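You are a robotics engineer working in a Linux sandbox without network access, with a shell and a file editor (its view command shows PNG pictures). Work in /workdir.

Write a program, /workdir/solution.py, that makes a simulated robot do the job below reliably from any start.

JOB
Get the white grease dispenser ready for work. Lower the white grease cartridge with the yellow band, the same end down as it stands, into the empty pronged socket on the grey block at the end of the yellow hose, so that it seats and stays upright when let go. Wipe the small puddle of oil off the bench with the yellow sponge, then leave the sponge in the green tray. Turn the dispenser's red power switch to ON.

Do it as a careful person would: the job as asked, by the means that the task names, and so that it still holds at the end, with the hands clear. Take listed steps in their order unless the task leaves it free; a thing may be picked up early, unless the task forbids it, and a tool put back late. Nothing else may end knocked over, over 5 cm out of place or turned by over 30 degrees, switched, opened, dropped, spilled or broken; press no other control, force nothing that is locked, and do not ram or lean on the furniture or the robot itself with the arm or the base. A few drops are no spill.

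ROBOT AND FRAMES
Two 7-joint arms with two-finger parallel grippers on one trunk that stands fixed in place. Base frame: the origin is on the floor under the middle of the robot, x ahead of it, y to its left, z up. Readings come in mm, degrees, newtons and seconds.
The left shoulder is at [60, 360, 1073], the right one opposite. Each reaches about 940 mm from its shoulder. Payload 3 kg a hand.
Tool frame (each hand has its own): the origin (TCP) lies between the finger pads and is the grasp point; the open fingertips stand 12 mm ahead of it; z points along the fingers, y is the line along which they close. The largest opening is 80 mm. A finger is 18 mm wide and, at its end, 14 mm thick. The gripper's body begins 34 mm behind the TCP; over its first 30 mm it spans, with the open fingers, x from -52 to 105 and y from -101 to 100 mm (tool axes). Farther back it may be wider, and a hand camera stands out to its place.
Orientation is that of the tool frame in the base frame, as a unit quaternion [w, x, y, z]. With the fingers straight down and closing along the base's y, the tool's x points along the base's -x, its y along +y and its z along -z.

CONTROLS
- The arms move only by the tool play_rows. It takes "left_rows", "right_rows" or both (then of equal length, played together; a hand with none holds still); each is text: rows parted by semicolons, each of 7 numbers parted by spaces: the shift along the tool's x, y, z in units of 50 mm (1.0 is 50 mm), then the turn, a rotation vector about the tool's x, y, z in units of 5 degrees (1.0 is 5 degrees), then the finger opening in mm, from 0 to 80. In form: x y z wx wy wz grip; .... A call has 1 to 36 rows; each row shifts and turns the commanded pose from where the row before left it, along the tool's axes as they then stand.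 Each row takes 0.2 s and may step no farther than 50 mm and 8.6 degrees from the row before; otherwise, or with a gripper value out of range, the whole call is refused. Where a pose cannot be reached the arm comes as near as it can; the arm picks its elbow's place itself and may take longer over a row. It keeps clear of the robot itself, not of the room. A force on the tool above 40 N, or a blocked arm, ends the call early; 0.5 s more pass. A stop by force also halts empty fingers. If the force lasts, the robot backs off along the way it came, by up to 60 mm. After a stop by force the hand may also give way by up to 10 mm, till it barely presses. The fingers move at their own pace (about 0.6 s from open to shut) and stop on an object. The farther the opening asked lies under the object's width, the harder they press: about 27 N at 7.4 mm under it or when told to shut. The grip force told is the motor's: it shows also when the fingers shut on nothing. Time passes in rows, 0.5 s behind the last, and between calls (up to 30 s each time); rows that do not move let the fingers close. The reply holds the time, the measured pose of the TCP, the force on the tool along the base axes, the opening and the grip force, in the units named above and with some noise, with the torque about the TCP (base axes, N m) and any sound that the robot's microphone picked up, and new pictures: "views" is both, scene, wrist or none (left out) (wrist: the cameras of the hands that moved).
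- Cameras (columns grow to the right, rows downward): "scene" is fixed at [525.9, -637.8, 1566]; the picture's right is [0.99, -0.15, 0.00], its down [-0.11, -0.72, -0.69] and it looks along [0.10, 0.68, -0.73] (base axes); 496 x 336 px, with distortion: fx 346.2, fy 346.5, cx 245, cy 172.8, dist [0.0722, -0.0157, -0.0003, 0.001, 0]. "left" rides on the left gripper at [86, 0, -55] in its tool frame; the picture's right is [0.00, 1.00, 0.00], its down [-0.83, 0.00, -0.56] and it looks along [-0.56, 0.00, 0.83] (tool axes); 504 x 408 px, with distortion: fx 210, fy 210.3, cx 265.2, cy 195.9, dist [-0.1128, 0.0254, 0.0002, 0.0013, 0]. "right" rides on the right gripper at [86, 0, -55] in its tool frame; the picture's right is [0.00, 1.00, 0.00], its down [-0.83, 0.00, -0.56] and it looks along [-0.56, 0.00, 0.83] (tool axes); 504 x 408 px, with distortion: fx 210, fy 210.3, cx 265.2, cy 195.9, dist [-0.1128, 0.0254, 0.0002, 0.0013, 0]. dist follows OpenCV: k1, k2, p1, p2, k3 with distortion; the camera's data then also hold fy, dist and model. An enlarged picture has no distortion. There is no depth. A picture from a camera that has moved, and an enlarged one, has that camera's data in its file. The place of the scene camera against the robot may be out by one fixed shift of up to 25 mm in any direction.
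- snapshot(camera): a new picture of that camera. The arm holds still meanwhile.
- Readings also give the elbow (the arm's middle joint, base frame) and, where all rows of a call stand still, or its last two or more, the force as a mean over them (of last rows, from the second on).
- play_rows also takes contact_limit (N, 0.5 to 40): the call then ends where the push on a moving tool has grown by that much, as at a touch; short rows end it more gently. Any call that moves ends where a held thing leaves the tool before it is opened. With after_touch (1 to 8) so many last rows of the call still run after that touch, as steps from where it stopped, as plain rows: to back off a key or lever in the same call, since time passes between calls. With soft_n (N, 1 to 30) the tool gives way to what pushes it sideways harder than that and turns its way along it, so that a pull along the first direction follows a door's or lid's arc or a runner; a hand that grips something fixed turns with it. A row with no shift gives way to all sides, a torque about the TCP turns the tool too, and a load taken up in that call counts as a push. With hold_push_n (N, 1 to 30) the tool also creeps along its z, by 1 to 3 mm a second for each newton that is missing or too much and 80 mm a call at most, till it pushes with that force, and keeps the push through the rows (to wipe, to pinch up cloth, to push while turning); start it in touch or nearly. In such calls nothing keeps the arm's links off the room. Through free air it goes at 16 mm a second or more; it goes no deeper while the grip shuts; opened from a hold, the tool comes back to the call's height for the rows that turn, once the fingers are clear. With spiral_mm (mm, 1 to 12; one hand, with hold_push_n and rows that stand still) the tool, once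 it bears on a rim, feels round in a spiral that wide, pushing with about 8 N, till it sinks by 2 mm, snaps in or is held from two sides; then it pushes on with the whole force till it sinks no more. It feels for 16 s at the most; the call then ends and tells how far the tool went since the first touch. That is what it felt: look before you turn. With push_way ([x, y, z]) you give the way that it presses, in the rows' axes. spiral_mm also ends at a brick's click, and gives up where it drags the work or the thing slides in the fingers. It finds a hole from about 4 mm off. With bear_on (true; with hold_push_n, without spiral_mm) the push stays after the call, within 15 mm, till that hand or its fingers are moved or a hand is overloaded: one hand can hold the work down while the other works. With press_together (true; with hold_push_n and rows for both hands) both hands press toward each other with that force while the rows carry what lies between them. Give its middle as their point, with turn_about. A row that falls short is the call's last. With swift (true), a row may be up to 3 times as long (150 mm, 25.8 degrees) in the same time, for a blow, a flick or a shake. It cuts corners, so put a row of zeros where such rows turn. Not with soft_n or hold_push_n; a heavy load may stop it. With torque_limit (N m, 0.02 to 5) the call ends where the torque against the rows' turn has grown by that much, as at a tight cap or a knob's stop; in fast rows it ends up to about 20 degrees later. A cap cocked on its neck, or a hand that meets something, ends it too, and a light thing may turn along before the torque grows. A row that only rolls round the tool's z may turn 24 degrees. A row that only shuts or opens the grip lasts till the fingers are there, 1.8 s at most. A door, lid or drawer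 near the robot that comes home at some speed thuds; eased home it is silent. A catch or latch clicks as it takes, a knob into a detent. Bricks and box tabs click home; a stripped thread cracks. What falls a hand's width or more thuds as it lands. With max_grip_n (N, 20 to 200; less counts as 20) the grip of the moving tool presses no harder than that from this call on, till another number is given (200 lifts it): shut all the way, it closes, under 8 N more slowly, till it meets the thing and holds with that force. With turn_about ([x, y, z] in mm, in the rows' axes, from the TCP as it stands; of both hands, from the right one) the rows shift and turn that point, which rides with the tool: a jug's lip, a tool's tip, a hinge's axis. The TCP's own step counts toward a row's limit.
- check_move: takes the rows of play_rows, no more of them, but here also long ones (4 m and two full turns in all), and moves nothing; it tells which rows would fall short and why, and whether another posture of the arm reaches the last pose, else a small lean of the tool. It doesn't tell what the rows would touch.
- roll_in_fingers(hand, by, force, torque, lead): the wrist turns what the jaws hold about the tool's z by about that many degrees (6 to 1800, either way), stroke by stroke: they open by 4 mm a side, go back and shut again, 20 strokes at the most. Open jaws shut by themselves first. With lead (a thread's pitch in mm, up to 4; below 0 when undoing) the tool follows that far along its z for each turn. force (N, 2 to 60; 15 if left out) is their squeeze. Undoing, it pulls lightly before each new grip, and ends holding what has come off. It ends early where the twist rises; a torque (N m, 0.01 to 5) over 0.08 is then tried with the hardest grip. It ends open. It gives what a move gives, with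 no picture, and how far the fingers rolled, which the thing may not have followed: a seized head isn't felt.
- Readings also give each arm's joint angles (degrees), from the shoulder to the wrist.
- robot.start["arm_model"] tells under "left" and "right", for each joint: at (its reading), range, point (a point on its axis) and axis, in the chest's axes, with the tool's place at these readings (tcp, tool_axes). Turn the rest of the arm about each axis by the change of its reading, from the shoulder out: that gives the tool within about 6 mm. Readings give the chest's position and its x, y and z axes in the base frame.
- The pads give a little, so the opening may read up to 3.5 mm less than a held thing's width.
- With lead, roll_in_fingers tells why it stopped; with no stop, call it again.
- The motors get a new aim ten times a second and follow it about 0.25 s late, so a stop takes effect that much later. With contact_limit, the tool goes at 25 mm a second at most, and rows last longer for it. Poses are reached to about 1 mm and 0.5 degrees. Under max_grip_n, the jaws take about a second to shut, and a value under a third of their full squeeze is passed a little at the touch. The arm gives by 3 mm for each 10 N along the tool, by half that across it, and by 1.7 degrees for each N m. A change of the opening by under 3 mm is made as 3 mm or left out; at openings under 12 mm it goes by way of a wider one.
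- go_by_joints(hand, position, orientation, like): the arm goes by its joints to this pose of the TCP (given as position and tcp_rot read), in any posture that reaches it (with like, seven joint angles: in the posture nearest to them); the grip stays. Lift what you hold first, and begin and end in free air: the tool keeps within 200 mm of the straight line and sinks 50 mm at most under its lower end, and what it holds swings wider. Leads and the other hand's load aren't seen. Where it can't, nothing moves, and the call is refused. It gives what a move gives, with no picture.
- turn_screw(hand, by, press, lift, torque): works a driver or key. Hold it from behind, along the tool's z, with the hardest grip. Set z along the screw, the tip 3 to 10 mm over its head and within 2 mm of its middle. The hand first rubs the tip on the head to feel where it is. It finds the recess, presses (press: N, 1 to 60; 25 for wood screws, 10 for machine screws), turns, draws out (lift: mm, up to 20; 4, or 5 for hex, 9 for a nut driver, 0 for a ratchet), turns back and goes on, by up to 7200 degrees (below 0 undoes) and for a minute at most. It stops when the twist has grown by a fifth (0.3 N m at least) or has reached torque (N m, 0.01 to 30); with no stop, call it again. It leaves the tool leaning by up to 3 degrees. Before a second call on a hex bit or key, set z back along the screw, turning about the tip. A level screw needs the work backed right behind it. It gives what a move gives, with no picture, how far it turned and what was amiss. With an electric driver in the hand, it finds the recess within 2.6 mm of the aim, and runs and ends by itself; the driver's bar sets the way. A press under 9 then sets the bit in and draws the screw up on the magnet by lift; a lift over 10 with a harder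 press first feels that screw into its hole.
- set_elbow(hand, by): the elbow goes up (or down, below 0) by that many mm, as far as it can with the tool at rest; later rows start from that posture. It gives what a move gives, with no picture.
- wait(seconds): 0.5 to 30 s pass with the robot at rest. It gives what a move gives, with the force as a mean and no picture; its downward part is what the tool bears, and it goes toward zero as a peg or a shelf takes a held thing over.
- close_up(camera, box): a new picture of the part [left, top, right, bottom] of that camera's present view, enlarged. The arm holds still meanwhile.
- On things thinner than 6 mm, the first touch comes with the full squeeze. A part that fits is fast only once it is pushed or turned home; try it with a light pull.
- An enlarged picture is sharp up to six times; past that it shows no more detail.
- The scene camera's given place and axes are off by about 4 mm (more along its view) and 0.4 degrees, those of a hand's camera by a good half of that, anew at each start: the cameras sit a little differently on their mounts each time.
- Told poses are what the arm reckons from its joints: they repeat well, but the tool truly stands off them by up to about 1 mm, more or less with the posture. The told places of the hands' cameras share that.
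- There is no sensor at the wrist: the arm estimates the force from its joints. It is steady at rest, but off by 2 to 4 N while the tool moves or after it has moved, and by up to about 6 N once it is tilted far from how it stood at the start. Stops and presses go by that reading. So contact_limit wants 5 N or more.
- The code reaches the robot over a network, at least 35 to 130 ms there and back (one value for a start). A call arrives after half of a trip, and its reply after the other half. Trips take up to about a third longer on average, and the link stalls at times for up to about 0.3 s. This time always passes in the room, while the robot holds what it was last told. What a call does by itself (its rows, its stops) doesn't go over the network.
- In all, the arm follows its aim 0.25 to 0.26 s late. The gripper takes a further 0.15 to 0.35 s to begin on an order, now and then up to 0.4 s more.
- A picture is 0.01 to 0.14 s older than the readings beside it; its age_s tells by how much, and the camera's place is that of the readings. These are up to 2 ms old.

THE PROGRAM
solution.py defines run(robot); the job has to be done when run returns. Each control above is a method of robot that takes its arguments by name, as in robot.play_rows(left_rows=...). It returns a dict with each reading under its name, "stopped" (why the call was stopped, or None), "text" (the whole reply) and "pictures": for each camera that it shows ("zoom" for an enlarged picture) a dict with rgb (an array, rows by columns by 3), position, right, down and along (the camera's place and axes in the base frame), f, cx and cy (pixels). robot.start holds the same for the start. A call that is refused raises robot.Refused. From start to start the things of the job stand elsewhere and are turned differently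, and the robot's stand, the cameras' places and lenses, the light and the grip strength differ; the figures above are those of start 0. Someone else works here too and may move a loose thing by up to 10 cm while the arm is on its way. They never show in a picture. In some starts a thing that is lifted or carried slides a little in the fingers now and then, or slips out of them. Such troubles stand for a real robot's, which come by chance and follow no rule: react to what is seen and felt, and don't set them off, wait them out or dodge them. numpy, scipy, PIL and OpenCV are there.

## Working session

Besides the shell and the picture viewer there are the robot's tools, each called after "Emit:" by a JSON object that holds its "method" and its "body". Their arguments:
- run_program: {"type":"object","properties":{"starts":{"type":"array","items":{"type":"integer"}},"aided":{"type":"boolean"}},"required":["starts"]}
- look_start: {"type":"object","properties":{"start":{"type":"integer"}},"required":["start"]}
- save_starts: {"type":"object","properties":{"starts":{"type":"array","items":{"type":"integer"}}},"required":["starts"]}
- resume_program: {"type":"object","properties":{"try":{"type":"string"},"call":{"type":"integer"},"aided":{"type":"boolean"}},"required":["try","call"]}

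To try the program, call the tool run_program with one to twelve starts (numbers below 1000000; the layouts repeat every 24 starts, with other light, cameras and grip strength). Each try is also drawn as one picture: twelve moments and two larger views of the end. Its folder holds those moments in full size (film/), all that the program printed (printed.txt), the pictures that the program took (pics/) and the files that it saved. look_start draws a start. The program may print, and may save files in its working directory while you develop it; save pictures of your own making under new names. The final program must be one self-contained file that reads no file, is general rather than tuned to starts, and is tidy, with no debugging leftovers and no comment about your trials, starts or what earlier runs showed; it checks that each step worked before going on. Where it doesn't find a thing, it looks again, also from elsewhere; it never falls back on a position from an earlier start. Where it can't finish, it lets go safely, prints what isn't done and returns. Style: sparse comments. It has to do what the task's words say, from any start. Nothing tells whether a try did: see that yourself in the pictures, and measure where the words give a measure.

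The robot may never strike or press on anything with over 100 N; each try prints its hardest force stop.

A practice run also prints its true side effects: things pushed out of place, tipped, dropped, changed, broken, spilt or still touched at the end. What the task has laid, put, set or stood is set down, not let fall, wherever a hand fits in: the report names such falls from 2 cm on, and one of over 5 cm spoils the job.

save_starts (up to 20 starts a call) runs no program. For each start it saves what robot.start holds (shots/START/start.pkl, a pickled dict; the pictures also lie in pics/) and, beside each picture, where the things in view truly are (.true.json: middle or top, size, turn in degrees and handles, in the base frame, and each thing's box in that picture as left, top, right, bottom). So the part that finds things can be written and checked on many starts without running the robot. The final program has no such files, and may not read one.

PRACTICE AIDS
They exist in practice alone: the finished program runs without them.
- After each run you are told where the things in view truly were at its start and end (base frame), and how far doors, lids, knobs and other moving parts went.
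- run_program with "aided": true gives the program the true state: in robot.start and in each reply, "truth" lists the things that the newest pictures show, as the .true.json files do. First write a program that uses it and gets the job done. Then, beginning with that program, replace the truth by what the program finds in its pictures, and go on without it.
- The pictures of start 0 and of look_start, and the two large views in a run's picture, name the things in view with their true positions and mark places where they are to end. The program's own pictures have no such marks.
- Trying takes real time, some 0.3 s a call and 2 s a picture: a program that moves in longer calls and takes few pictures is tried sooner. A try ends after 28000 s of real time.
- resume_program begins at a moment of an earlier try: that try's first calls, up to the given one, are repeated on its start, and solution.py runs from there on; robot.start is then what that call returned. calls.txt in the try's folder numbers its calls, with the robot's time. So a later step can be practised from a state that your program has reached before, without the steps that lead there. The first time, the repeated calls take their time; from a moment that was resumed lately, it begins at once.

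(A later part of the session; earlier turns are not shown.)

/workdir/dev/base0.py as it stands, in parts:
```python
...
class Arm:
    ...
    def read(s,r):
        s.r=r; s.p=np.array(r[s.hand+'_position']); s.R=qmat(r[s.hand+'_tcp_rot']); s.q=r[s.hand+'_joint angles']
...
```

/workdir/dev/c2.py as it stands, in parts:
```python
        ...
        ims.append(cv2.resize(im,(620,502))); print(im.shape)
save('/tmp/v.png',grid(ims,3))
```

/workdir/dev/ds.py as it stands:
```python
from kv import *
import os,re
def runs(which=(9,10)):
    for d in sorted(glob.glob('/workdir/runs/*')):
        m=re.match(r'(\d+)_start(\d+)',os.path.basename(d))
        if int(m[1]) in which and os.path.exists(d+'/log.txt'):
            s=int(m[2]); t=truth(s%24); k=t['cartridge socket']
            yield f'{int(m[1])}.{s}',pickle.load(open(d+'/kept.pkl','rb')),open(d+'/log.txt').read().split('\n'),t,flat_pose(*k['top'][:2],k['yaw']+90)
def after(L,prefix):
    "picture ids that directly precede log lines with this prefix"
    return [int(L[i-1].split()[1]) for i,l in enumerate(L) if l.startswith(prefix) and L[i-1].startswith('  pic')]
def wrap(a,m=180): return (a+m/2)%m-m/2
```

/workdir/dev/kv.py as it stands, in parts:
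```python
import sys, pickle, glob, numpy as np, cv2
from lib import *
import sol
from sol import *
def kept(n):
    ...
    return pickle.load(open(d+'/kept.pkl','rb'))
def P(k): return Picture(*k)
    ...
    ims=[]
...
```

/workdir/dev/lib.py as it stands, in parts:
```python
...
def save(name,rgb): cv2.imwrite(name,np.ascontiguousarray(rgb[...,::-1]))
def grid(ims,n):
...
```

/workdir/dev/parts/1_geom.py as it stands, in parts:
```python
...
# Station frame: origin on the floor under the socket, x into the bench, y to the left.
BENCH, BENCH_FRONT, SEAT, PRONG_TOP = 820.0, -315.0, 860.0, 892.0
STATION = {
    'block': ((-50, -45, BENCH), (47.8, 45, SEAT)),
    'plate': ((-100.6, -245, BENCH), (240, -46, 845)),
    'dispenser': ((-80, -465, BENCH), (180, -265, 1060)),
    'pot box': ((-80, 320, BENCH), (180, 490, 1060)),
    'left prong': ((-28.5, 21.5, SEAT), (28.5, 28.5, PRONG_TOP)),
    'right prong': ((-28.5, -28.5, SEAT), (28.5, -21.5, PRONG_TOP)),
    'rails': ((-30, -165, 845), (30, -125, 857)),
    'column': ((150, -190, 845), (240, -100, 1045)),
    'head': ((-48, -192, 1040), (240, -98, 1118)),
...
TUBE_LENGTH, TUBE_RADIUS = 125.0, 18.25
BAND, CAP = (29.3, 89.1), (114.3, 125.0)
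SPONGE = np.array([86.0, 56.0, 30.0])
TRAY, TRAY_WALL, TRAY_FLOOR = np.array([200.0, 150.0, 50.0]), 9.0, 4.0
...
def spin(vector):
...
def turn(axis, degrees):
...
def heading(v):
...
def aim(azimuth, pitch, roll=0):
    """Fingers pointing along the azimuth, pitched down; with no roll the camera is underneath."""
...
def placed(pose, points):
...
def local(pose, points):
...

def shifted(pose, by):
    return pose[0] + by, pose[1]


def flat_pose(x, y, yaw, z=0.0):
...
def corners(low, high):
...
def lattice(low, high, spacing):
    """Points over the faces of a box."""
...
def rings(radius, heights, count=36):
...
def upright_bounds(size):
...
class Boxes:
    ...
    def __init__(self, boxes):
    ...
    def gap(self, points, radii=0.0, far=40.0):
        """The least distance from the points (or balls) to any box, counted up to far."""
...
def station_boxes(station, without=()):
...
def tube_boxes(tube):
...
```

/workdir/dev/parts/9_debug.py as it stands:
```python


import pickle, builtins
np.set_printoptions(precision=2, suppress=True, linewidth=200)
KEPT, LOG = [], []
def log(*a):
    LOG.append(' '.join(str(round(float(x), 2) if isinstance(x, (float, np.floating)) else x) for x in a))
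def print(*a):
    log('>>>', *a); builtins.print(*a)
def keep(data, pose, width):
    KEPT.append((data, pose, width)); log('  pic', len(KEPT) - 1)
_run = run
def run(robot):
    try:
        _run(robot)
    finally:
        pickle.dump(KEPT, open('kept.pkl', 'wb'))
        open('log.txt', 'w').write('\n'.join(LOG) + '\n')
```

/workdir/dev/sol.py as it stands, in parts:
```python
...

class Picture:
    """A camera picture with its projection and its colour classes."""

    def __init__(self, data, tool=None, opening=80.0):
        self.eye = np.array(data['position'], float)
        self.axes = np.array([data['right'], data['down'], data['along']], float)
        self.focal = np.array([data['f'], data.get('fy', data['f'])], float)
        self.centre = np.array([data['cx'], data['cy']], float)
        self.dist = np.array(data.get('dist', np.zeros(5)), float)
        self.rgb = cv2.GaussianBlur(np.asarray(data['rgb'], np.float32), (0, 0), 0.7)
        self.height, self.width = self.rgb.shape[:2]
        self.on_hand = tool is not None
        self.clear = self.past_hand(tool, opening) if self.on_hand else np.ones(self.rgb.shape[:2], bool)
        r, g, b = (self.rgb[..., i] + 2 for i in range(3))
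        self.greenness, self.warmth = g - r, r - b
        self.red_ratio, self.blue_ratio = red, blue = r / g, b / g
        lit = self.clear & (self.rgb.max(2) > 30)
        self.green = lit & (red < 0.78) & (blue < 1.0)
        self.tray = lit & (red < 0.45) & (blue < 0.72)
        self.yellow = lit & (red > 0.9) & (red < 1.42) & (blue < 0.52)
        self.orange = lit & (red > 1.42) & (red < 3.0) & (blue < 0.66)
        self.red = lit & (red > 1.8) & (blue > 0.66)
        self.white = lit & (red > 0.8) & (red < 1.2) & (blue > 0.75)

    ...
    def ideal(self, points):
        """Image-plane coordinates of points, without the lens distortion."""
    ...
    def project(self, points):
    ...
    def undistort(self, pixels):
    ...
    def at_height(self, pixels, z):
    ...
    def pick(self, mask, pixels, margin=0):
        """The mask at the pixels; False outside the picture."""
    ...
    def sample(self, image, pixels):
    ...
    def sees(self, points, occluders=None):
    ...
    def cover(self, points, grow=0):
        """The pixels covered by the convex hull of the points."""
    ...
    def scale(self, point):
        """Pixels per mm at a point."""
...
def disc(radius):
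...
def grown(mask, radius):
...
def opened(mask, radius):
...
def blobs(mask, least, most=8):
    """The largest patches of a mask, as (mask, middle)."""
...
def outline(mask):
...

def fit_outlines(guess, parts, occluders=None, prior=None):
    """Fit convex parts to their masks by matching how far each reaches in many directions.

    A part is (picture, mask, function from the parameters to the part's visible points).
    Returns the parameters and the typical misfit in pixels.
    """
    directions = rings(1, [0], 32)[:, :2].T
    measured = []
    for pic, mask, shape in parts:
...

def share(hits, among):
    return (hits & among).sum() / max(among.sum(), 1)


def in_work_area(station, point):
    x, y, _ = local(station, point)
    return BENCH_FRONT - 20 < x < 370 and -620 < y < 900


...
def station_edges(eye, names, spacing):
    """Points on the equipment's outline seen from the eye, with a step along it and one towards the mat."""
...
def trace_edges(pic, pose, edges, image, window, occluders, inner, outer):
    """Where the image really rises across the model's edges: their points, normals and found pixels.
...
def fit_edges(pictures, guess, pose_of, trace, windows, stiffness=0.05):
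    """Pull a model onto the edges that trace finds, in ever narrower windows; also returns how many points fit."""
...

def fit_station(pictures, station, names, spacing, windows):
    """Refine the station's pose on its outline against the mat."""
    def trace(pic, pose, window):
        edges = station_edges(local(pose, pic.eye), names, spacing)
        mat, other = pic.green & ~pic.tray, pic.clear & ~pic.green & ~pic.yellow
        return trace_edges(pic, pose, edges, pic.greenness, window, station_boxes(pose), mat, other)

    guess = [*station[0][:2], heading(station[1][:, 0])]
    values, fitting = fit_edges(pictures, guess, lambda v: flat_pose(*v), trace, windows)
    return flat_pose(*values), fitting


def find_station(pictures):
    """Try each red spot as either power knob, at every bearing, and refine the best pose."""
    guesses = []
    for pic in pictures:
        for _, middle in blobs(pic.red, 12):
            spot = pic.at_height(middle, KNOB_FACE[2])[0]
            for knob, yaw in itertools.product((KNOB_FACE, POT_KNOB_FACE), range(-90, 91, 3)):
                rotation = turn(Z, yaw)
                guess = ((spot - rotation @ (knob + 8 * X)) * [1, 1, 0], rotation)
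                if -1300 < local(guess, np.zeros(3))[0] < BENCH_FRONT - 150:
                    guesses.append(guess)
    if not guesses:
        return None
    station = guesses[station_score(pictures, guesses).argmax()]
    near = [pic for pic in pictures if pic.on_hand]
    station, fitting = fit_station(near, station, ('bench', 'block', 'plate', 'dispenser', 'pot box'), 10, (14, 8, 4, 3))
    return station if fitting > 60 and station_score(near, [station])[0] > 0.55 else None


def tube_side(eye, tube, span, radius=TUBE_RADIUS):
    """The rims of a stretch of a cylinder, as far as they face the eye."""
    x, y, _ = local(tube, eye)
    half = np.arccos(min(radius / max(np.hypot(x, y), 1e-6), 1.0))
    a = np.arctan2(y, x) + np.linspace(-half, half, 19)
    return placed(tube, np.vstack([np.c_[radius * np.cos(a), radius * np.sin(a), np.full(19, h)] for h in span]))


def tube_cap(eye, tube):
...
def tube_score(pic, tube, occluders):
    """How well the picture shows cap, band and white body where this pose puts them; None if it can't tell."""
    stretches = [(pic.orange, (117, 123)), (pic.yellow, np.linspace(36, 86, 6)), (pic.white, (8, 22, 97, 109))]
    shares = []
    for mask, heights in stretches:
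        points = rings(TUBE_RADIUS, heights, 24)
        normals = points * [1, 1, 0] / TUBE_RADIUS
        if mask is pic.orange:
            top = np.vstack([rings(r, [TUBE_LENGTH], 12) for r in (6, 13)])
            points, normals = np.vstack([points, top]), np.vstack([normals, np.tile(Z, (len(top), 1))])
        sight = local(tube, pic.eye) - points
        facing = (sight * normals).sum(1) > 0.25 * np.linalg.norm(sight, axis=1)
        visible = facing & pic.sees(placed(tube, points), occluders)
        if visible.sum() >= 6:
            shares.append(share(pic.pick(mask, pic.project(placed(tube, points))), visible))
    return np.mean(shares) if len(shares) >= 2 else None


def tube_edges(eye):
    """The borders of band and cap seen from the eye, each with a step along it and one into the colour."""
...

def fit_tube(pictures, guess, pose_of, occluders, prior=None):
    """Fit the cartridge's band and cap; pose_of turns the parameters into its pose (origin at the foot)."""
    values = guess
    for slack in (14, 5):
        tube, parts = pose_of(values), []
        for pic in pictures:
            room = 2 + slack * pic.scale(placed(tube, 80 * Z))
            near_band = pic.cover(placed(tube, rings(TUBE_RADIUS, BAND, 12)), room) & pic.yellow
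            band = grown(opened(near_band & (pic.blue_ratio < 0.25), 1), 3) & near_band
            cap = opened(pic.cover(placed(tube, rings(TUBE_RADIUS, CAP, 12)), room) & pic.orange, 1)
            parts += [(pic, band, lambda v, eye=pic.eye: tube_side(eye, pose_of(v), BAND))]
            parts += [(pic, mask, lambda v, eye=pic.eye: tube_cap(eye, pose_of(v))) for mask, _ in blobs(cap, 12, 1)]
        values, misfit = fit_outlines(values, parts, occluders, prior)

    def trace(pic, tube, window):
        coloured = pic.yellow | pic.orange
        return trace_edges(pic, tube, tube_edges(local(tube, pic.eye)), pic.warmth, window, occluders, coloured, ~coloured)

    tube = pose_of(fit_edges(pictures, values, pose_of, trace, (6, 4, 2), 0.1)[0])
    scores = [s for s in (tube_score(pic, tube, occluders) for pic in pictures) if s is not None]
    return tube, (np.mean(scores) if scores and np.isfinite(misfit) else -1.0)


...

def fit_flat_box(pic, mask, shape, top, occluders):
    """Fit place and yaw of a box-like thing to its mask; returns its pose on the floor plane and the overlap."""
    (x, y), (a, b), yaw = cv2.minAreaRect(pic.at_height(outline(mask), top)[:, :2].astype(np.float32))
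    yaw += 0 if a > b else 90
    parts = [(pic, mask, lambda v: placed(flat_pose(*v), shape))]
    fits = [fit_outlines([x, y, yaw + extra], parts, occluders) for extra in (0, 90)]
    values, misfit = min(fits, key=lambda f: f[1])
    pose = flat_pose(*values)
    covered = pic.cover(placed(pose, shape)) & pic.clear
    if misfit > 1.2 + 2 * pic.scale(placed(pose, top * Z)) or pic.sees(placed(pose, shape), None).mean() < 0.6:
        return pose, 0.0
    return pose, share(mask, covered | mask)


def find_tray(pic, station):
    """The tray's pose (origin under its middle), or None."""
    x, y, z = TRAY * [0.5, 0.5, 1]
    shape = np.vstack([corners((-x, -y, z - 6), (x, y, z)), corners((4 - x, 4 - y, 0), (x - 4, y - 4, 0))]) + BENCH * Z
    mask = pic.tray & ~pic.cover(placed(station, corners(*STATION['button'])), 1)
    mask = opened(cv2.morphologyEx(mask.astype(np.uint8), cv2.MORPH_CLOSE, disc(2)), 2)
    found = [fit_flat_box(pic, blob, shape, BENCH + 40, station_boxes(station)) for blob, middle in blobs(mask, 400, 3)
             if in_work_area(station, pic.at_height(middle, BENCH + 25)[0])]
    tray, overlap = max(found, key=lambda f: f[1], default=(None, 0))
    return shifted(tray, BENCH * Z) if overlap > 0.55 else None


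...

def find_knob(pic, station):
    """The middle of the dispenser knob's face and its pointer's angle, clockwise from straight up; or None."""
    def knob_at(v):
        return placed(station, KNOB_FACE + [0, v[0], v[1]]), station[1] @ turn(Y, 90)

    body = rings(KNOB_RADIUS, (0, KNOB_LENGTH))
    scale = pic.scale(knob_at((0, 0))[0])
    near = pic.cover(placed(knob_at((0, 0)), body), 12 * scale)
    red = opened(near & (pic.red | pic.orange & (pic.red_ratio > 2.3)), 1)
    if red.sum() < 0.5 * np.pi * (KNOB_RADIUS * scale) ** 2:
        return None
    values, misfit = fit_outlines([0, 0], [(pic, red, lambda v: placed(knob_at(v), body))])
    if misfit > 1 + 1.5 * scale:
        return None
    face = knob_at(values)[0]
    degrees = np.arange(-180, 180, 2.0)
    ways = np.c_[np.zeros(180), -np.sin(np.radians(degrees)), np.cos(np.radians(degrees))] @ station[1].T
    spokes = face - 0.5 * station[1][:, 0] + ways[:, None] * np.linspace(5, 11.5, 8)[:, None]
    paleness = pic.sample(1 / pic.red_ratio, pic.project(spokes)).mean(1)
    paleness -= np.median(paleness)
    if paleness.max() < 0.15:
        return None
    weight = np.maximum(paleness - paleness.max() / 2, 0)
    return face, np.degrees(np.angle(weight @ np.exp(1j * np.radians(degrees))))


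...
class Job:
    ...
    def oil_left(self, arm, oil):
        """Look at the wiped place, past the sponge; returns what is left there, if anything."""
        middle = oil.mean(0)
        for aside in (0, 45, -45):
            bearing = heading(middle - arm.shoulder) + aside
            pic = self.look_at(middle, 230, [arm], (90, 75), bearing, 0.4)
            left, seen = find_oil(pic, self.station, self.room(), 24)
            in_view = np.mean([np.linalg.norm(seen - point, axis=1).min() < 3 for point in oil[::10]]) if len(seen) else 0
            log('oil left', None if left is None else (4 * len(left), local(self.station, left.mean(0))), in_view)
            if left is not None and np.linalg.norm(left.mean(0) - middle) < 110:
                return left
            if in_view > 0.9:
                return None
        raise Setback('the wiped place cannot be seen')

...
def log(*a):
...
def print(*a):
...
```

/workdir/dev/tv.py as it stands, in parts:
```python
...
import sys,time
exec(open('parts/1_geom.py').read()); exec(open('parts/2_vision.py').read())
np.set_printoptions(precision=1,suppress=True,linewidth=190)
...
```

```bash
cd /workdir/dev; cat > c5.py <<'E'
from ds import *
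ims=[]
for name,K,L,t,st in runs():
    i=after(L,'oil left')[0]; pic=P(K[i])
    x,y=np.meshgrid(np.arange(-130,-250,-1.),np.arange(55,-65,-1.),indexing='ij')
    pts=placed(st,np.stack([x,y,np.full_like(x,820)],-1)); c=cv2.GaussianBlur(pic.sample(pic.rgb,pic.project(pts)),(0,0),1.3)
    b=np.log(c[...,2]/c[...,1]); r=np.log(c[...,0]/c[...,1])
    inner=(slice(15,105),slice(15,105))
    tint=np.median(b)-b
    j=after(L,'oil [')[0]; p2=P(K[j]); c2=cv2.GaussianBlur(p2.sample(p2.rgb,p2.project(pts)),(0,0),1.3); b2=np.log(c2[...,2]/c2[...,1])
    print(name,'max tint %.3f  p1 %.3f'%(tint[inner].max(),np.percentile(tint[inner],99)),'red min %.2f'%np.exp(r[inner].min()),' puddle %.3f'%(np.median(b2[:10])-np.median(b2[50:70,45:75])), 'red %.2f'%np.median(c2[50:70,45:75,0]/c2[50:70,45:75,1]))
    im=np.clip(128+tint*900,0,255).astype(np.uint8); im=cv2.cvtColor(cv2.resize(im,(180,180)),cv2.COLOR_GRAY2RGB); cv2.putText(im,name,(3,175),0,.5,(255,0,0)); ims.append(im)
save('/tmp/v.png',grid(ims,7))
E
python3 c5.py
```

```text
9.1 max tint 0.032  p1 0.027 red min 0.56  puddle 0.185 red 0.62
9.2 max tint 0.026  p1 0.019 red min 0.54  puddle 0.183 red 0.61
9.3 max tint 0.026  p1 0.021 red min 0.53  puddle 0.200 red 0.56
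9.4 max tint 0.029  p1 0.021 red min 0.58  puddle 0.179 red 0.65
9.5 max tint 0.115  p1 0.043 red min 0.57  puddle 0.184 red 0.62
9.6 max tint 0.052  p1 0.023 red min 0.52  puddle 0.191 red 0.56
9.7 max tint 0.032  p1 0.023 red min 0.54  puddle 0.196 red 0.60
9.8 max tint 0.022  p1 0.019 red min 0.55  puddle 0.186 red 0.60
10.10 max tint 0.042  p1 0.029 red min 0.60  puddle 0.196 red 0.66
10.11 max tint 0.030  p1 0.023 red min 0.54  puddle 0.183 red 0.59
10.12 max tint 0.165  p1 0.106 red min 0.57  puddle 0.186 red 0.64
10.13 max tint 0.031  p1 0.026 red min 0.51  puddle 0.192 red 0.57
10.14 max tint 0.024  p1 0.021 red min 0.56  puddle 0.187 red 0.61
10.15 max tint 0.021  p1 0.018 red min 0.61  puddle 0.195 red 0.65
10.16 max tint 0.028  p1 0.023 red min 0.56  puddle 0.185 red 0.60
10.17 max tint 0.128  p1 0.050 red min 0.55  puddle 0.213 red 0.61
10.18 max tint 0.028  p1 0.024 red min 0.51  puddle 0.203 red 0.55
10.20 max tint 0.026  p1 0.023 red min 0.53  puddle 0.227 red 0.54
10.21 max tint 0.024  p1 0.020 red min 0.55  puddle 0.180 red 0.61
10.9 max tint 0.031  p1 0.027 red min 0.55  puddle 0.186 red 0.62
```

View /tmp/v.png

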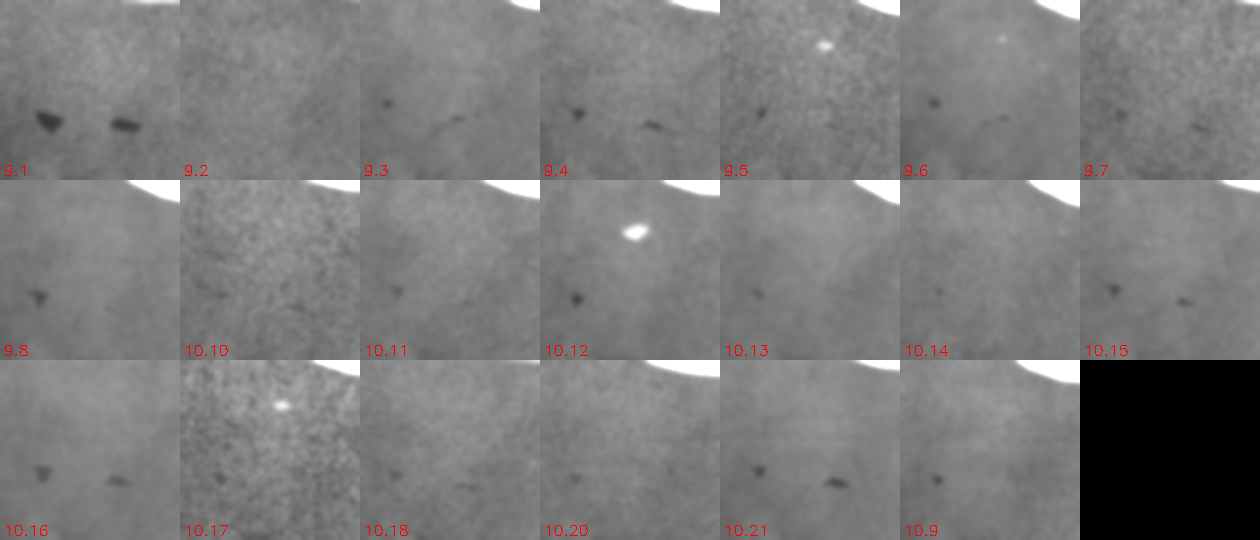

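```bash
cd /workdir/dev; python3 - <<'E'
p='parts/1_geom.py'; s=open(p).read()
s=s.replace('''def shifted(pose, by):''','''def composed(pose, inner):
    return placed(pose, inner[0]), pose[1] @ inner[1]


def relative(pose, other):
    return local(pose, other[0]), pose[1].T @ other[1]


def shifted(pose, by):''')
s=s.replace("BENCH, BENCH_FRONT, SEAT, PRONG_TOP = 820.0, -315.0, 860.0, 892.0","BENCH, BENCH_FRONT, PLATE, SEAT, PRONG_TOP = 820.0, -315.0, 845.0, 860.0, 892.0")
s=s.replace("(240, -46, 845)","(240, -46, PLATE)").replace("(-30, -165, 845)","(-30, -165, PLATE)").replace("(150, -190, 845)","(150, -190, PLATE)")
open(p,'w').write(s)

p='parts/2_vision.py'; s=open(p).read()
s=s.replace("def __init__(self, data, tool=None, opening=80.0):","def __init__(self, data, tool=None, opening=80.0, load=()):")
s=s.replace('''        r, g, b = (self.rgb[..., i] + 2 for i in range(3))
''','''        if len(load):
            self.clear &= ~self.cover(placed(tool, load), 4)
        r, g, b = (self.rgb[..., i] + 2 for i in range(3))
''')
old=s[s.index("def fit_station"):s.index("def find_station")]
new='''def fit_station(pictures, guess, names, spacing, windows):
    """Refine the station's x, y, yaw and, if given, height on its outline against the mat."""
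    def trace(pic, pose, window):
        edges = station_edges(local(pose, pic.eye), names, spacing)
        mat, other = pic.green & ~pic.tray, pic.clear & ~pic.green & ~pic.yellow
        return trace_edges(pic, pose, edges, pic.greenness, window, station_boxes(pose), mat, other)

    return fit_edges(pictures, guess, lambda v: flat_pose(*v), trace, windows)


def flat_values(pose):
    return [*pose[0][:2], heading(pose[1][:, 0])]


def find_socket(pic, station):
    """The station's pose from a close view of the socket, its height as this camera sees it; or None."""
    values = fit_station([pic], flat_values(station), ('block', 'plate'), 2.5, (24, 12, 6))[0]
    values, fitting = fit_station([pic], [*values, 0], ('block', 'plate'), 2.5, (6, 4, 3))
    found = flat_pose(*values)
    return found if fitting > 60 and np.linalg.norm(found[0] - station[0]) < 15 else None


'''
s=s.replace(old,new)
s=s.replace('''    station, fitting = fit_station(near, station, ('bench', 'block', 'plate', 'dispenser', 'pot box'), 10, (14, 8, 4, 3))
''','''    names = ('bench', 'block', 'plate', 'dispenser', 'pot box')
    values, fitting = fit_station(near, flat_values(station), names, 10, (14, 8, 4, 3))
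    station = flat_pose(*values)
''')
old=s[s.index("def fit_tube("):s.index("def fit_flat_box")]
new='''def fit_tube(pic, guess, pose_of, occluders):
    """Fit the cartridge's band and cap; pose_of turns the parameters into its pose (origin at the foot)."""
    values = guess = np.array(guess, float)
    for slack in (14, 5):
        tube = pose_of(values)
        room = 2 + slack * pic.scale(placed(tube, 80 * Z))
        near_band = pic.cover(placed(tube, rings(TUBE_RADIUS, BAND, 12)), room) & pic.yellow
        band = grown(opened(near_band & (pic.blue_ratio < 0.25), 1), 3) & near_band
        band = opened(cv2.morphologyEx(band.astype(np.uint8), cv2.MORPH_CLOSE, disc(room / 5)), room / 5)
        cap = opened(pic.cover(placed(tube, rings(TUBE_RADIUS, CAP, 12)), room) & pic.orange, 1)
        parts = [(band, lambda v: tube_side(pic.eye, pose_of(v), BAND))]
        parts += [(mask, lambda v: tube_cap(pic.eye, pose_of(v))) for mask, _ in blobs(cap, 12, 1)]
        values, misfit = fit_outlines(pic, values, parts, occluders, lambda v: 0.03 * (v - guess))
    if np.isinf(misfit):
        return pose_of(guess), 0.0

    def trace(_, tube, window):
        coloured = pic.yellow | pic.orange
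        return trace_edges(pic, tube, tube_edges(local(tube, pic.eye)), pic.warmth, window, occluders, coloured, ~coloured)

    fits = [fit_edges([pic], start, pose_of, trace, (6, 4, 2), 0.1) for start in (values, guess)]
    tube = pose_of(max(fits, key=lambda fit: fit[1])[0])
    return tube, tube_score(pic, tube, occluders)


def standing_tube(v, ground=BENCH):
    return np.array([v[0], v[1], ground]), np.eye(3)


def lying_tube(v, ground=BENCH):
    rotation = turn(Z, v[2]) @ turn(Y, 90)
    return np.array([v[0], v[1], ground + TUBE_RADIUS]) - 60 * rotation[:, 2], rotation


def fit_free_tube(pic, near, occluders):
    """Fit the cartridge's place and lean, starting from a pose near by."""
    def pose_of(v):
        rotation = near[1] @ spin(np.radians([v[3], v[4], 0]))
        return placed(near, 80 * Z) + v[:3] - 80 * rotation[:, 2], rotation
    return fit_tube(pic, np.zeros(5), pose_of, occluders)


def fit_held_tube(pic, tool, in_hand):
    """Fit the cartridge between the pads, where it can only shift and pivot about the closing line."""
    def pose_of(v):
        return composed(tool, composed((v[:3], turn(Y, v[3])), in_hand))
    fits = [fit_tube(pic, [*(slide * in_hand[1][:, 2]), 0], pose_of, None) for slide in (0, -14)]
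    return max(fits, key=lambda fit: round(fit[1], 1))


def ground_under(station, point):
    """The height of the bench, the plate or the block at a place."""
    x, y, _ = local(station, point)
    tops = [high[2] for low, high in (STATION['plate'], STATION['block']) if low[0] < x < high[0] and low[1] < y < high[1]]
    return max(tops, default=BENCH)


def find_tube(pic, station):
    """The cartridge standing, lying or leaning somewhere on the bench, or None."""
    occluders, found = station_boxes(station), []
    bands = [middle for _, middle in blobs(opened(pic.yellow & (pic.blue_ratio < 0.3), 1), 15)]
    for (_, cap), ground in itertools.product(blobs(opened(pic.orange, 1), 12), (BENCH, PLATE)):
        guesses = [(pic.at_height(cap, ground + 121)[0, :2], standing_tube)] if pic.eye[2] > ground + 150 else []
        for band in bands:
            guesses.append((pic.at_height(band, ground + 66)[0, :2], standing_tube))
            top, middle = pic.at_height([cap, band], ground + 26)
            if 35 < np.linalg.norm(top - middle) < 90:
                guesses.append((np.r_[middle[:2], heading(top - middle)], lying_tube))
        for guess, model in guesses:
            middle, top = placed(model(guess, ground), [62 * Z, 120 * Z])
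            possible = in_work_area(station, middle) and (ground == BENCH or ground_under(station, middle) > BENCH)
            if possible and np.linalg.norm(pic.project(top) - cap) < 4 + 30 * pic.scale(top):
                tube, score = fit_tube(pic, guess, functools.partial(model, ground=ground), occluders)
                found.append((tube, score - 0.1 * (occluders.gap(placed(tube, [30 * Z, 95 * Z])) < 14)))
    tube, score = max(found, key=lambda fit: fit[1], default=(None, 0))
    if 0.3 < score < 0.85 and pic.on_hand:
        leaning, better = fit_free_tube(pic, tube, occluders)
        if better > max(score + 0.15, 0.8) and abs(placed(leaning, TUBE_POINTS)[:, 2].min() - PLATE) < 32:
            return leaning
    return tube if score > 0.62 else None


'''
s=s.replace(old,new)
s=s.replace("where this pose puts them; None if it can't tell.","where this pose puts them, from 0 to 1.").replace("return np.mean(shares) if len(shares) >= 2 else None","return np.mean(shares) if len(shares) >= 2 else 0.0")
old=s[s.index("def fit_outlines"):s.index("def share")]
new='''def fit_outlines(pic, guess, parts, occluders=None, prior=None):
    """Fit convex parts to their masks by matching how far each reaches in many directions.

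    A part is a mask and a function from the parameters to the part's visible points.
    Returns the parameters and the typical misfit in pixels.
    """
    directions, measured = rings(1, [0], 32)[:, :2].T, []
    for mask, shape in parts:
        if mask.any():
            pixels = outline(mask)
            reach = pic.undistort(pixels) @ directions
            uncut = pic.pick(~grown(~pic.clear, 2), pixels[reach.argmax(0)], 2)
            measured.append((shape, reach.max(0), uncut))
    values, misfit = np.array(guess, float), np.inf
    for softness in (4.0, 1.0):
        trusted = []
        for shape, _, uncut in measured:
            points = shape(values)
            trusted.append(uncut & pic.sees(points[(pic.ideal(points) @ directions).argmax(0)], occluders))
        if sum(use.sum() for use in trusted) < 8:
            return values, np.inf

        def misses(v):
            return np.concatenate([((pic.ideal(shape(v)) @ directions).max(0) - reach)[use] * pic.focal[0]
                                   for (shape, reach, _), use in zip(measured, trusted)])

        values = least_squares(lambda v: np.r_[misses(v), prior(v) if prior else []], values, loss='cauchy',
                               f_scale=softness, x_scale='jac', max_nfev=30).x
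        misfit = np.median(np.abs(misses(values)))
    return values, misfit


'''
s=s.replace(old,new)
s=s.replace('''    parts = [(pic, mask, lambda v: placed(flat_pose(*v), shape))]
    fits = [fit_outlines([x, y, yaw + extra], parts, occluders) for extra in (0, 90)]
    values, misfit = min(fits, key=lambda f: f[1])
    pose = flat_pose(*values)
    covered = pic.cover(placed(pose, shape)) & pic.clear
    if misfit > 1.2 + 2 * pic.scale(placed(pose, top * Z)) or pic.sees(placed(pose, shape), None).mean() < 0.6:
        return pose, 0.0
    return pose, share(mask, covered | mask)
''','''    parts = [(mask, lambda v: placed(flat_pose(*v), shape))]
    fits = [fit_outlines(pic, [x, y, yaw + extra], parts, occluders) for extra in (0, 90)]
    values, misfit = min(fits, key=lambda fit: fit[1])
    pose = flat_pose(*values)
    if misfit > 1.5 + 3 * pic.scale(placed(pose, top * Z)) or pic.sees(placed(pose, shape)).mean() < 0.6:
        return pose, 0.0
    return pose, overlap(pic, mask, placed(pose, shape))
''')
s=s.replace('''def in_work_area''','''def overlap(pic, mask, points):
    """How well the hull of a mask matches that of the points, where the picture is clear."""
    hull = cv2.fillConvexPoly(np.zeros(mask.shape, np.uint8), cv2.convexHull(outline(mask).astype(np.int32)), 1) > 0
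    covered = pic.cover(points)
    return share(hull & covered, (hull | covered) & pic.clear)


def in_work_area''')
old=s[s.index("def find_tray"):s.index("def find_knob")]
new='''def tray_blobs(pic, station):
    mask = pic.tray & ~pic.cover(placed(station, corners(*STATION['button'])), 1)
    mask = opened(cv2.morphologyEx(mask.astype(np.uint8), cv2.MORPH_CLOSE, disc(2)), 2)
    return [blob for blob, middle in blobs(mask, 400, 3) if in_work_area(station, pic.at_height(middle, BENCH + 25)[0])]


def find_tray(pic, station):
    """The tray's pose (origin under its middle), or None."""
    occluders = station_boxes(station)
    found = [fit_flat_box(pic, blob, TRAY_OUTLINE + BENCH * Z, BENCH + 40, occluders) for blob in tray_blobs(pic, station)]
    tray, match = max(found, key=lambda fit: fit[1], default=(None, 0))
    return shifted(tray, BENCH * Z) if match > 0.7 else None


def tray_stands(pic, station, tray):
    """Whether a close, partial view agrees with the tray's pose: its rim is there, and nothing of it beyond."""
    x, y, z = TRAY * [0.5, 0.5, 1]
    shares = []
    for by in (-5, 16):
        rim = lattice((-x - by, -y - by, z - 3), (x + by, y + by, z + 7), 10)
        rim = placed(tray, rim[(rim[:, 2] < z) & (np.abs(rim[:, :2]) > [x + by - 1, y + by - 1]).any(1)])
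        shares.append(share(pic.pick(grown(pic.tray, 3), pic.project(rim)), pic.sees(rim, station_boxes(station))))
    return shares[0] > 0.8 and shares[1] < 0.3


def find_sponge(pic, station, tube=None):
    """The sponge's pose (origin in its middle), lying flat or on a side, or None."""
    mask, occluders, found = pic.yellow & (pic.blue_ratio < 0.48), station_boxes(station), []
    if tube is not None:
        mask &= ~pic.cover(placed(tube, TUBE_POINTS), 2)
        occluders += tube_boxes(tube)
    for blob, middle in blobs(opened(mask, 2), 80, 4):
        spot = pic.at_height(middle, BENCH + 35)[0]
        if not in_work_area(station, spot):
            continue
        for lie, doubt in ((np.eye(3), 0.0), (turn(X, 90), 0.05), (turn(Y, 90), 0.05)):
            size = np.abs(lie) @ SPONGE
            for ground in {BENCH, ground_under(station, spot)}:
                shape = corners(*upright_bounds(size - 1.5)) + ground * Z
                pose, match = fit_flat_box(pic, blob, shape, ground + size[2], occluders)
                sunk = ground < ground_under(station, pose[0])
                found.append(((pose[0] + (ground + size[2] / 2) * Z, pose[1] @ lie), match - doubt - 0.1 * sunk))
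    sponge, match = max(found, key=lambda fit: fit[1], default=(None, 0))
    return sponge if match > 0.66 else None


def find_oil(pic, station, occluders, middle, reach, depth, least):
    """The olive patches within reach of the middle, largest first, and the mat that was in view; all as points.

    A patch is short of blue by depth against the mat, over at least this many square mm.
    """
    x, y = np.meshgrid(*[np.arange(-reach, reach, 1.5)] * 2)
    points = np.stack([middle[0] + x, middle[1] + y, np.full_like(x, BENCH)], -1)
    pixels, sight = pic.project(points), points - pic.eye
    foreign = pic.tray & (pic.red_ratio < 0.38) | pic.yellow | pic.orange | (pic.red_ratio > 0.8) & (pic.blue_ratio < 0.68)
    mat = pic.pick(pic.green & (pic.red_ratio > 0.44), pixels) & ~grown(pic.pick(opened(foreign, 1), pixels), 6)
    mat &= -sight[..., 2] > 0.4 * np.linalg.norm(sight, axis=-1)
    mat &= ~grown(~pic.sees(points.reshape(-1, 3), occluders).reshape(x.shape), 3)
    mat &= local(station, points)[..., 0] > BENCH_FRONT + 6
    if mat.sum() < 500:
        return [], points[mat]
    colour = cv2.GaussianBlur(pic.sample(pic.rgb, pixels) * mat[..., None], (0, 0), 1.0) + 1e-3
    blue = np.log(colour[..., 2] / colour[..., 1])
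    tint = (np.median(blue[mat]) - blue) * mat
    return [points[blob] for blob, _ in blobs(tint > depth, least / 1.5 ** 2)], points[mat]


'''
s=s.replace(old,new)
s=s.replace("fit_outlines([0, 0], [(pic, red, lambda v: placed(knob_at(v), body))])","fit_outlines(pic, [0, 0], [(red, lambda v: placed(knob_at(v), body))])")
s=s.replace("def tube_side(",'''def tube_side(''',1)
s=s.replace("class Picture:",'''TUBE_POINTS = rings(TUBE_RADIUS, np.linspace(0, TUBE_LENGTH, 9), 12)
TRAY_OUTLINE = np.vstack([corners((-98, -73.5, 20), (98, 73.5, 48)), corners((-97, -67, 0), (97, 67, 0))])


class Picture:''',1)
open(p,'w').write(s)
E
cat parts/1_geom.py parts/2_vision.py > sol.py; cat > t6.py <<'E'
from ds import *
import time
np.set_printoptions(precision=2,suppress=True,linewidth=200)
for name,K,L,t,st in runs():
    pl=[l for l in L if l.startswith('plan')][-1].split(); pitch=float(pl[6])
    R=aim(0,pitch); inh=(R.T@(-106*Z),R.T); out=[]
    for i in after(L,'in hand'):
        pic=P(K[i]); tb,s=fit_held_tube(pic,K[i][1],inh); r=relative(K[i][1],tb); 
        ax=R@r[1][:,2]; out.append(f'{r[0]-inh[0]} {np.degrees(ax[0]):.1f} {s:.2f}')
    print(name,pitch,' | '.join(out[:3]))
E
time python3 t6.py
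```

```text
9.1 50.0 [-1.01 -0.19 -1.79] -0.0 0.90 | [-1.76 -0.29 -1.06] -0.2 0.95
9.2 20.0 [ 2.07  0.63 -4.16] -0.5 0.96 | [ 2.18  0.87 -4.47] -0.5 0.96 | [ 2.48  1.01 -4.32] -0.2 0.97
9.3 40.0 [ 0.9   1.66 -3.39] 0.6 0.86 | [ 0.59  2.28 -3.95] 0.5 0.97
9.4 50.0 [-2.13  0.43  0.09] -0.1 0.88 | [-2.32  0.87  0.24] -0.1 0.90
9.5 50.0 [-3.02 -0.25  3.42] -0.3 0.85 | [-3.48  0.13  3.73] -0.4 0.83
9.6 40.0 [-0.12  0.27 -1.28] -0.3 1.00 | [-0.4   0.49 -1.81] -0.2 0.83 | [-0.38  0.33 -1.37] -0.4 1.00
9.7 50.0 [ 0.24 -0.28 -3.39] 1.0 0.99 | [ 0.08 -0.58 -3.5 ] 1.0 1.00
9.8 50.0 [-0.03 -0.45 -1.41] 0.4 0.94 | [-0.43 -0.91 -1.4 ] 0.4 0.88
10.10 50.0 [-0.68  0.32 -1.2 ] 0.2 1.00 | [-1.31 -0.08 -0.47] 0.0 0.96
10.11 50.0 [-1.2   1.22  0.75] 0.1 0.85 | [-1.41  1.54  0.25] 0.4 0.90
10.12 50.0 [-1.69  0.87  3.08] 0.5 0.90 | [-1.62  1.48  2.93] 0.8 0.90
10.13 50.0 [-1.74 -0.65  0.87] 0.2 0.83 | [-1.49 -0.93  1.26] 0.2 0.80
10.14 60.0 [-2.37 -0.12  4.16] 0.3 0.97 | [-2.55 -0.85  3.89] 0.6 1.00
10.15 50.0 [-0.15  0.96 -1.63] 0.1 0.88 | [-0.09  0.97 -0.96] -0.0 0.92
10.16 30.0 [-0.99  0.08 -6.38] -0.4 0.96 | [-0.49  0.43 -5.58] -0.6 0.99
10.17 50.0 [-1.03 -0.24  1.97] 0.4 0.95 | [-0.91 -0.72  1.66] 0.3 0.97
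10.18 50.0 [-1.54  1.43 -0.86] 0.4 0.84 | [-1.55  1.5  -1.72] 0.3 0.89
10.20 50.0 [-3.07  1.18  2.96] -0.1 0.74 | [-3.    1.23  2.81] 0.1 0.73
10.21 30.0 [-0.25  0.18 -2.09] 0.2 0.98 | [-0.28  0.65 -2.  ] -0.2 0.99
10.9 50.0 [-2.57 -0.03  5.46] -0.3 0.90 | [-3.42 -0.65  5.67] -0.3 0.79
real	0m9.742s
user	0m9.676s
sys	0m0.259s
```

```bash
cd /workdir; ls; ls dev dev/parts runs | head -100; cat dev/mk.sh; wc -l dev/parts/*; cat dev/parts/1_geom.py
```

```text
dev
pics
runs
shots
solution.py
start0
dev:
a.png
b.png
base0.py
boxes.py
c1.py
c2.py
c3.py
c4.py
c5.py
ds.py
e1.py
e2.py
e3.py
e4.py
g0.png
g1.png
gleft.png
gright.png
kin0.py
kv.py
lib.py
mk.sh
ov.py
ov2.py
parts
sol.py
t1.py
t2.py
t3.py
t4.py
t5.py
t6.py
tp.py
tv.py

dev/parts:
1_geom.py
2_vision.py
3_arm.py
4_job.py
9_debug.py

runs:
003_start0
004_start0
005_start0
006_start0
007_start0
008_start0
009_start1
009_start2
009_start3
009_start4
009_start5
009_start6
009_start7
009_start8
010_start10
010_start11
010_start12
010_start13
010_start14
010_start15
010_start16
010_start17
010_start18
010_start20
010_start21
010_start9
cd /workdir/dev/parts; cat 1_geom.py 2_vision.py 3_arm.py 4_job.py 9_debug.py > /workdir/solution.py; cp /workdir/solution.py /workdir/dev/sol.py; python3 -m pyflakes /workdir/solution.py 2>/dev/null; python3 -c "import ast;ast.parse(open('/workdir/solution.py').read())"
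  194 dev/parts/1_geom.py
  521 dev/parts/2_vision.py
  213 dev/parts/3_arm.py
  618 dev/parts/4_job.py
   18 dev/parts/9_debug.py
 1564 total
"""Get the grease dispenser ready: seat the cartridge, wipe up the oil, switch the power on.

The bolted-down equipment is fitted to the pictures as one rigid model (the station); the loose
things are found afresh before each use. Every move is first played through on a model of the arm.
Lengths are in mm and angles in degrees. A pose is a pair (position, rotation matrix).
"""
import collections
import functools
import itertools

import cv2
import numpy as np
from scipy.optimize import least_squares
from scipy.spatial.transform import Rotation

X, Y, Z = np.eye(3)

# Station frame: origin on the floor under the socket, x into the bench, y to the left.
BENCH, BENCH_FRONT, PLATE, SEAT, PRONG_TOP = 820.0, -315.0, 845.0, 860.0, 892.0
STATION = {
    'block': ((-50, -45, BENCH), (47.8, 45, SEAT)),
    'plate': ((-100.6, -245, BENCH), (240, -46, PLATE)),
    'dispenser': ((-80, -465, BENCH), (180, -265, 1060)),
    'pot box': ((-80, 320, BENCH), (180, 490, 1060)),
    'left prong': ((-28.5, 21.5, SEAT), (28.5, 28.5, PRONG_TOP)),
    'right prong': ((-28.5, -28.5, SEAT), (28.5, -21.5, PRONG_TOP)),
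    'rails': ((-30, -165, PLATE), (30, -125, 857)),
    'column': ((150, -190, PLATE), (240, -100, 1045)),
    'head': ((-48, -192, 1040), (240, -98, 1118)),
    'nozzle': ((-12, -157, 960), (12, -133, 1040)),
    'cylinder': ((-35, -180, 1118), (35, -110, 1235)),
    'lamps': ((-58, -430, 1060), (-20, -300, 1090)),
    'knob': ((-108, -336, 890), (-80, -306, 920)),
    'button': ((-98, -420, 894), (-80, -398, 916)),
    'pot knob': ((-108, 390, 890), (-80, 420, 920)),
    'pot lamps': ((-58, 340, 1060), (-20, 470, 1090)),
    'pot': ((-90, 510, BENCH), (110, 720, 990)),
    'press': ((-130, -1150, BENCH), (370, -690, 1400)),
    'wall': ((370, -1500, BENCH), (450, 1500, 1800)),
}
KNOB_FACE, POT_KNOB_FACE = np.array([-107.0, -321.0, 905.0]), np.array([-107.0, 405.0, 905.0])
KNOB_RADIUS, KNOB_LENGTH = 14.0, 26.0
POINTER_ON = 45.0

TUBE_LENGTH, TUBE_RADIUS = 125.0, 18.25
BAND, CAP = (29.3, 89.1), (114.3, 125.0)
SPONGE = np.array([86.0, 56.0, 30.0])
TRAY, TRAY_WALL, TRAY_FLOOR = np.array([200.0, 150.0, 50.0]), 9.0, 4.0

# Tool frame: palm, rear box, camera, camera stalk and flange.
HAND = [((-21, -101, -60), (21, 101, -34)), ((-29, -101, -103), (29, 101, -60)),
        ((-52, -21, -84), (-29, 21, -42)), ((70, -17, -86), (105, 17, -52)),
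        ((29, -6, -104), (72, 6, -80)), ((-44, -88, -150), (44, 100, -106))]


def unit(v):
    return np.asarray(v, float) / np.linalg.norm(v)


def spin(vector):
    return cv2.Rodrigues(np.asarray(vector, float))[0]


def spin_between(start, end):
    return Rotation.from_matrix(end @ start.T).as_rotvec()


def turn(axis, degrees):
    return spin(unit(axis) * np.radians(degrees))


def swing(start, end):
    """The smallest rotation that takes one direction to another."""
    normal = np.cross(start, end)
    return spin(normal / (np.linalg.norm(normal) + 1e-12) * np.radians(angle(start, end)))


def angle(a, b):
    return np.degrees(np.arccos(np.clip(unit(a) @ unit(b), -1, 1)))


def heading(v):
    return np.degrees(np.arctan2(v[1], v[0]))


def aim(azimuth, pitch, roll=0):
    """Fingers pointing along the azimuth, pitched down; with no roll the camera is underneath."""
    return turn(Z, azimuth) @ turn(Y, pitch + 90) @ turn(Z, roll)


def placed(pose, points):
    return np.asarray(points, float) @ pose[1].T + pose[0]


def local(pose, points):
    return (np.asarray(points, float) - pose[0]) @ pose[1]


def composed(pose, inner):
    return placed(pose, inner[0]), pose[1] @ inner[1]


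def relative(pose, other):
    return local(pose, other[0]), pose[1].T @ other[1]


def shifted(pose, by):
    return pose[0] + by, pose[1]


def flat_pose(x, y, yaw, z=0.0):
    return np.array([x, y, z], float), turn(Z, yaw)


def corners(low, high):
    return np.array(list(itertools.product(*zip(low, high))), float)


def lattice(low, high, spacing):
    """Points over the faces of a box."""
    ticks = [np.linspace(a, b, int(np.ceil((b - a) / spacing)) + 1) for a, b in zip(low, high)]
    points = np.stack(np.meshgrid(*ticks), -1).reshape(-1, 3)
    return points[(np.isclose(points, low) | np.isclose(points, high)).any(1)]


def rings(radius, heights, count=36):
    a = np.linspace(0, 2 * np.pi, count, endpoint=False)
    return np.vstack([np.c_[radius * np.cos(a), radius * np.sin(a), np.full(count, h)] for h in heights])


def upright_bounds(size):
    return size * [-0.5, -0.5, 0], size * [0.5, 0.5, 1]


def finger_bounds(opening):
    """The tip and the thicker root of each finger."""
    half = opening / 2
    parts = [((-9.5, half, -12), (9.5, half + 14, 12)), ((-10.5, half, -34), (10.5, half + 26, -12))]
    return parts + [((a[0], -b[1], a[2]), (b[0], -a[1], b[2])) for a, b in parts]


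class Boxes:
    """Solid boxes, each given as (pose, low corner, high corner)."""

    def __init__(self, boxes):
        self.boxes = [(pose, np.asarray(low, float), np.asarray(high, float)) for pose, low, high in boxes]

    def __add__(self, other):
        return Boxes(self.boxes + other.boxes)

    def gap(self, points, radii=0.0, far=40.0):
        """The least distance from the points (or balls) to any box, counted up to far."""
        least = far
        reach = far + np.max(radii)
        near_low, near_high = points.min(0) - reach, points.max(0) + reach
        for pose, low, high in self.boxes:
            middle, half = placed(pose, (low + high) / 2), np.abs(pose[1]) @ (high - low) / 2
            if (middle + half < near_low).any() or (middle - half > near_high).any():
                continue
            p = local(pose, points)
            out = np.maximum(np.maximum(low - p, p - high), 0)
            least = min(least, np.min(np.sqrt(np.einsum('ij,ij->i', out, out)) - radii))
        return least

    def hide(self, eye, points):
        """Which points lie behind a box, seen from the eye."""
        hidden = np.zeros(len(points), bool)
        for pose, low, high in self.boxes:
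            start = local(pose, eye)
            way = local(pose, points) - start + 1e-9
            a, b = (low + 0.5 - start) / way, (high - 0.5 - start) / way
            enter, leave = np.minimum(a, b).max(1), np.maximum(a, b).min(1)
            hidden |= (enter < leave) & (enter < 1) & (leave > 0)
        return hidden


def station_boxes(station, without=()):
    return Boxes([(station, *bounds) for name, bounds in STATION.items() if name not in without])


def tray_boxes(tray):
    (x, y, z), wall = TRAY * [0.5, 0.5, 1], TRAY_WALL
    return Boxes([(tray, (-x, -y, 0), (x, wall - y, z)), (tray, (-x, y - wall, 0), (x, y, z)),
                  (tray, (-x, -y, 0), (wall - x, y, z)), (tray, (x - wall, -y, 0), (x, y, z))])


def tube_boxes(tube):
    return Boxes([(tube, (-TUBE_RADIUS, -TUBE_RADIUS, 0), (TUBE_RADIUS, TUBE_RADIUS, TUBE_LENGTH))])


def sponge_boxes(sponge):
    return Boxes([(sponge, -SPONGE / 2, SPONGE / 2)])
```

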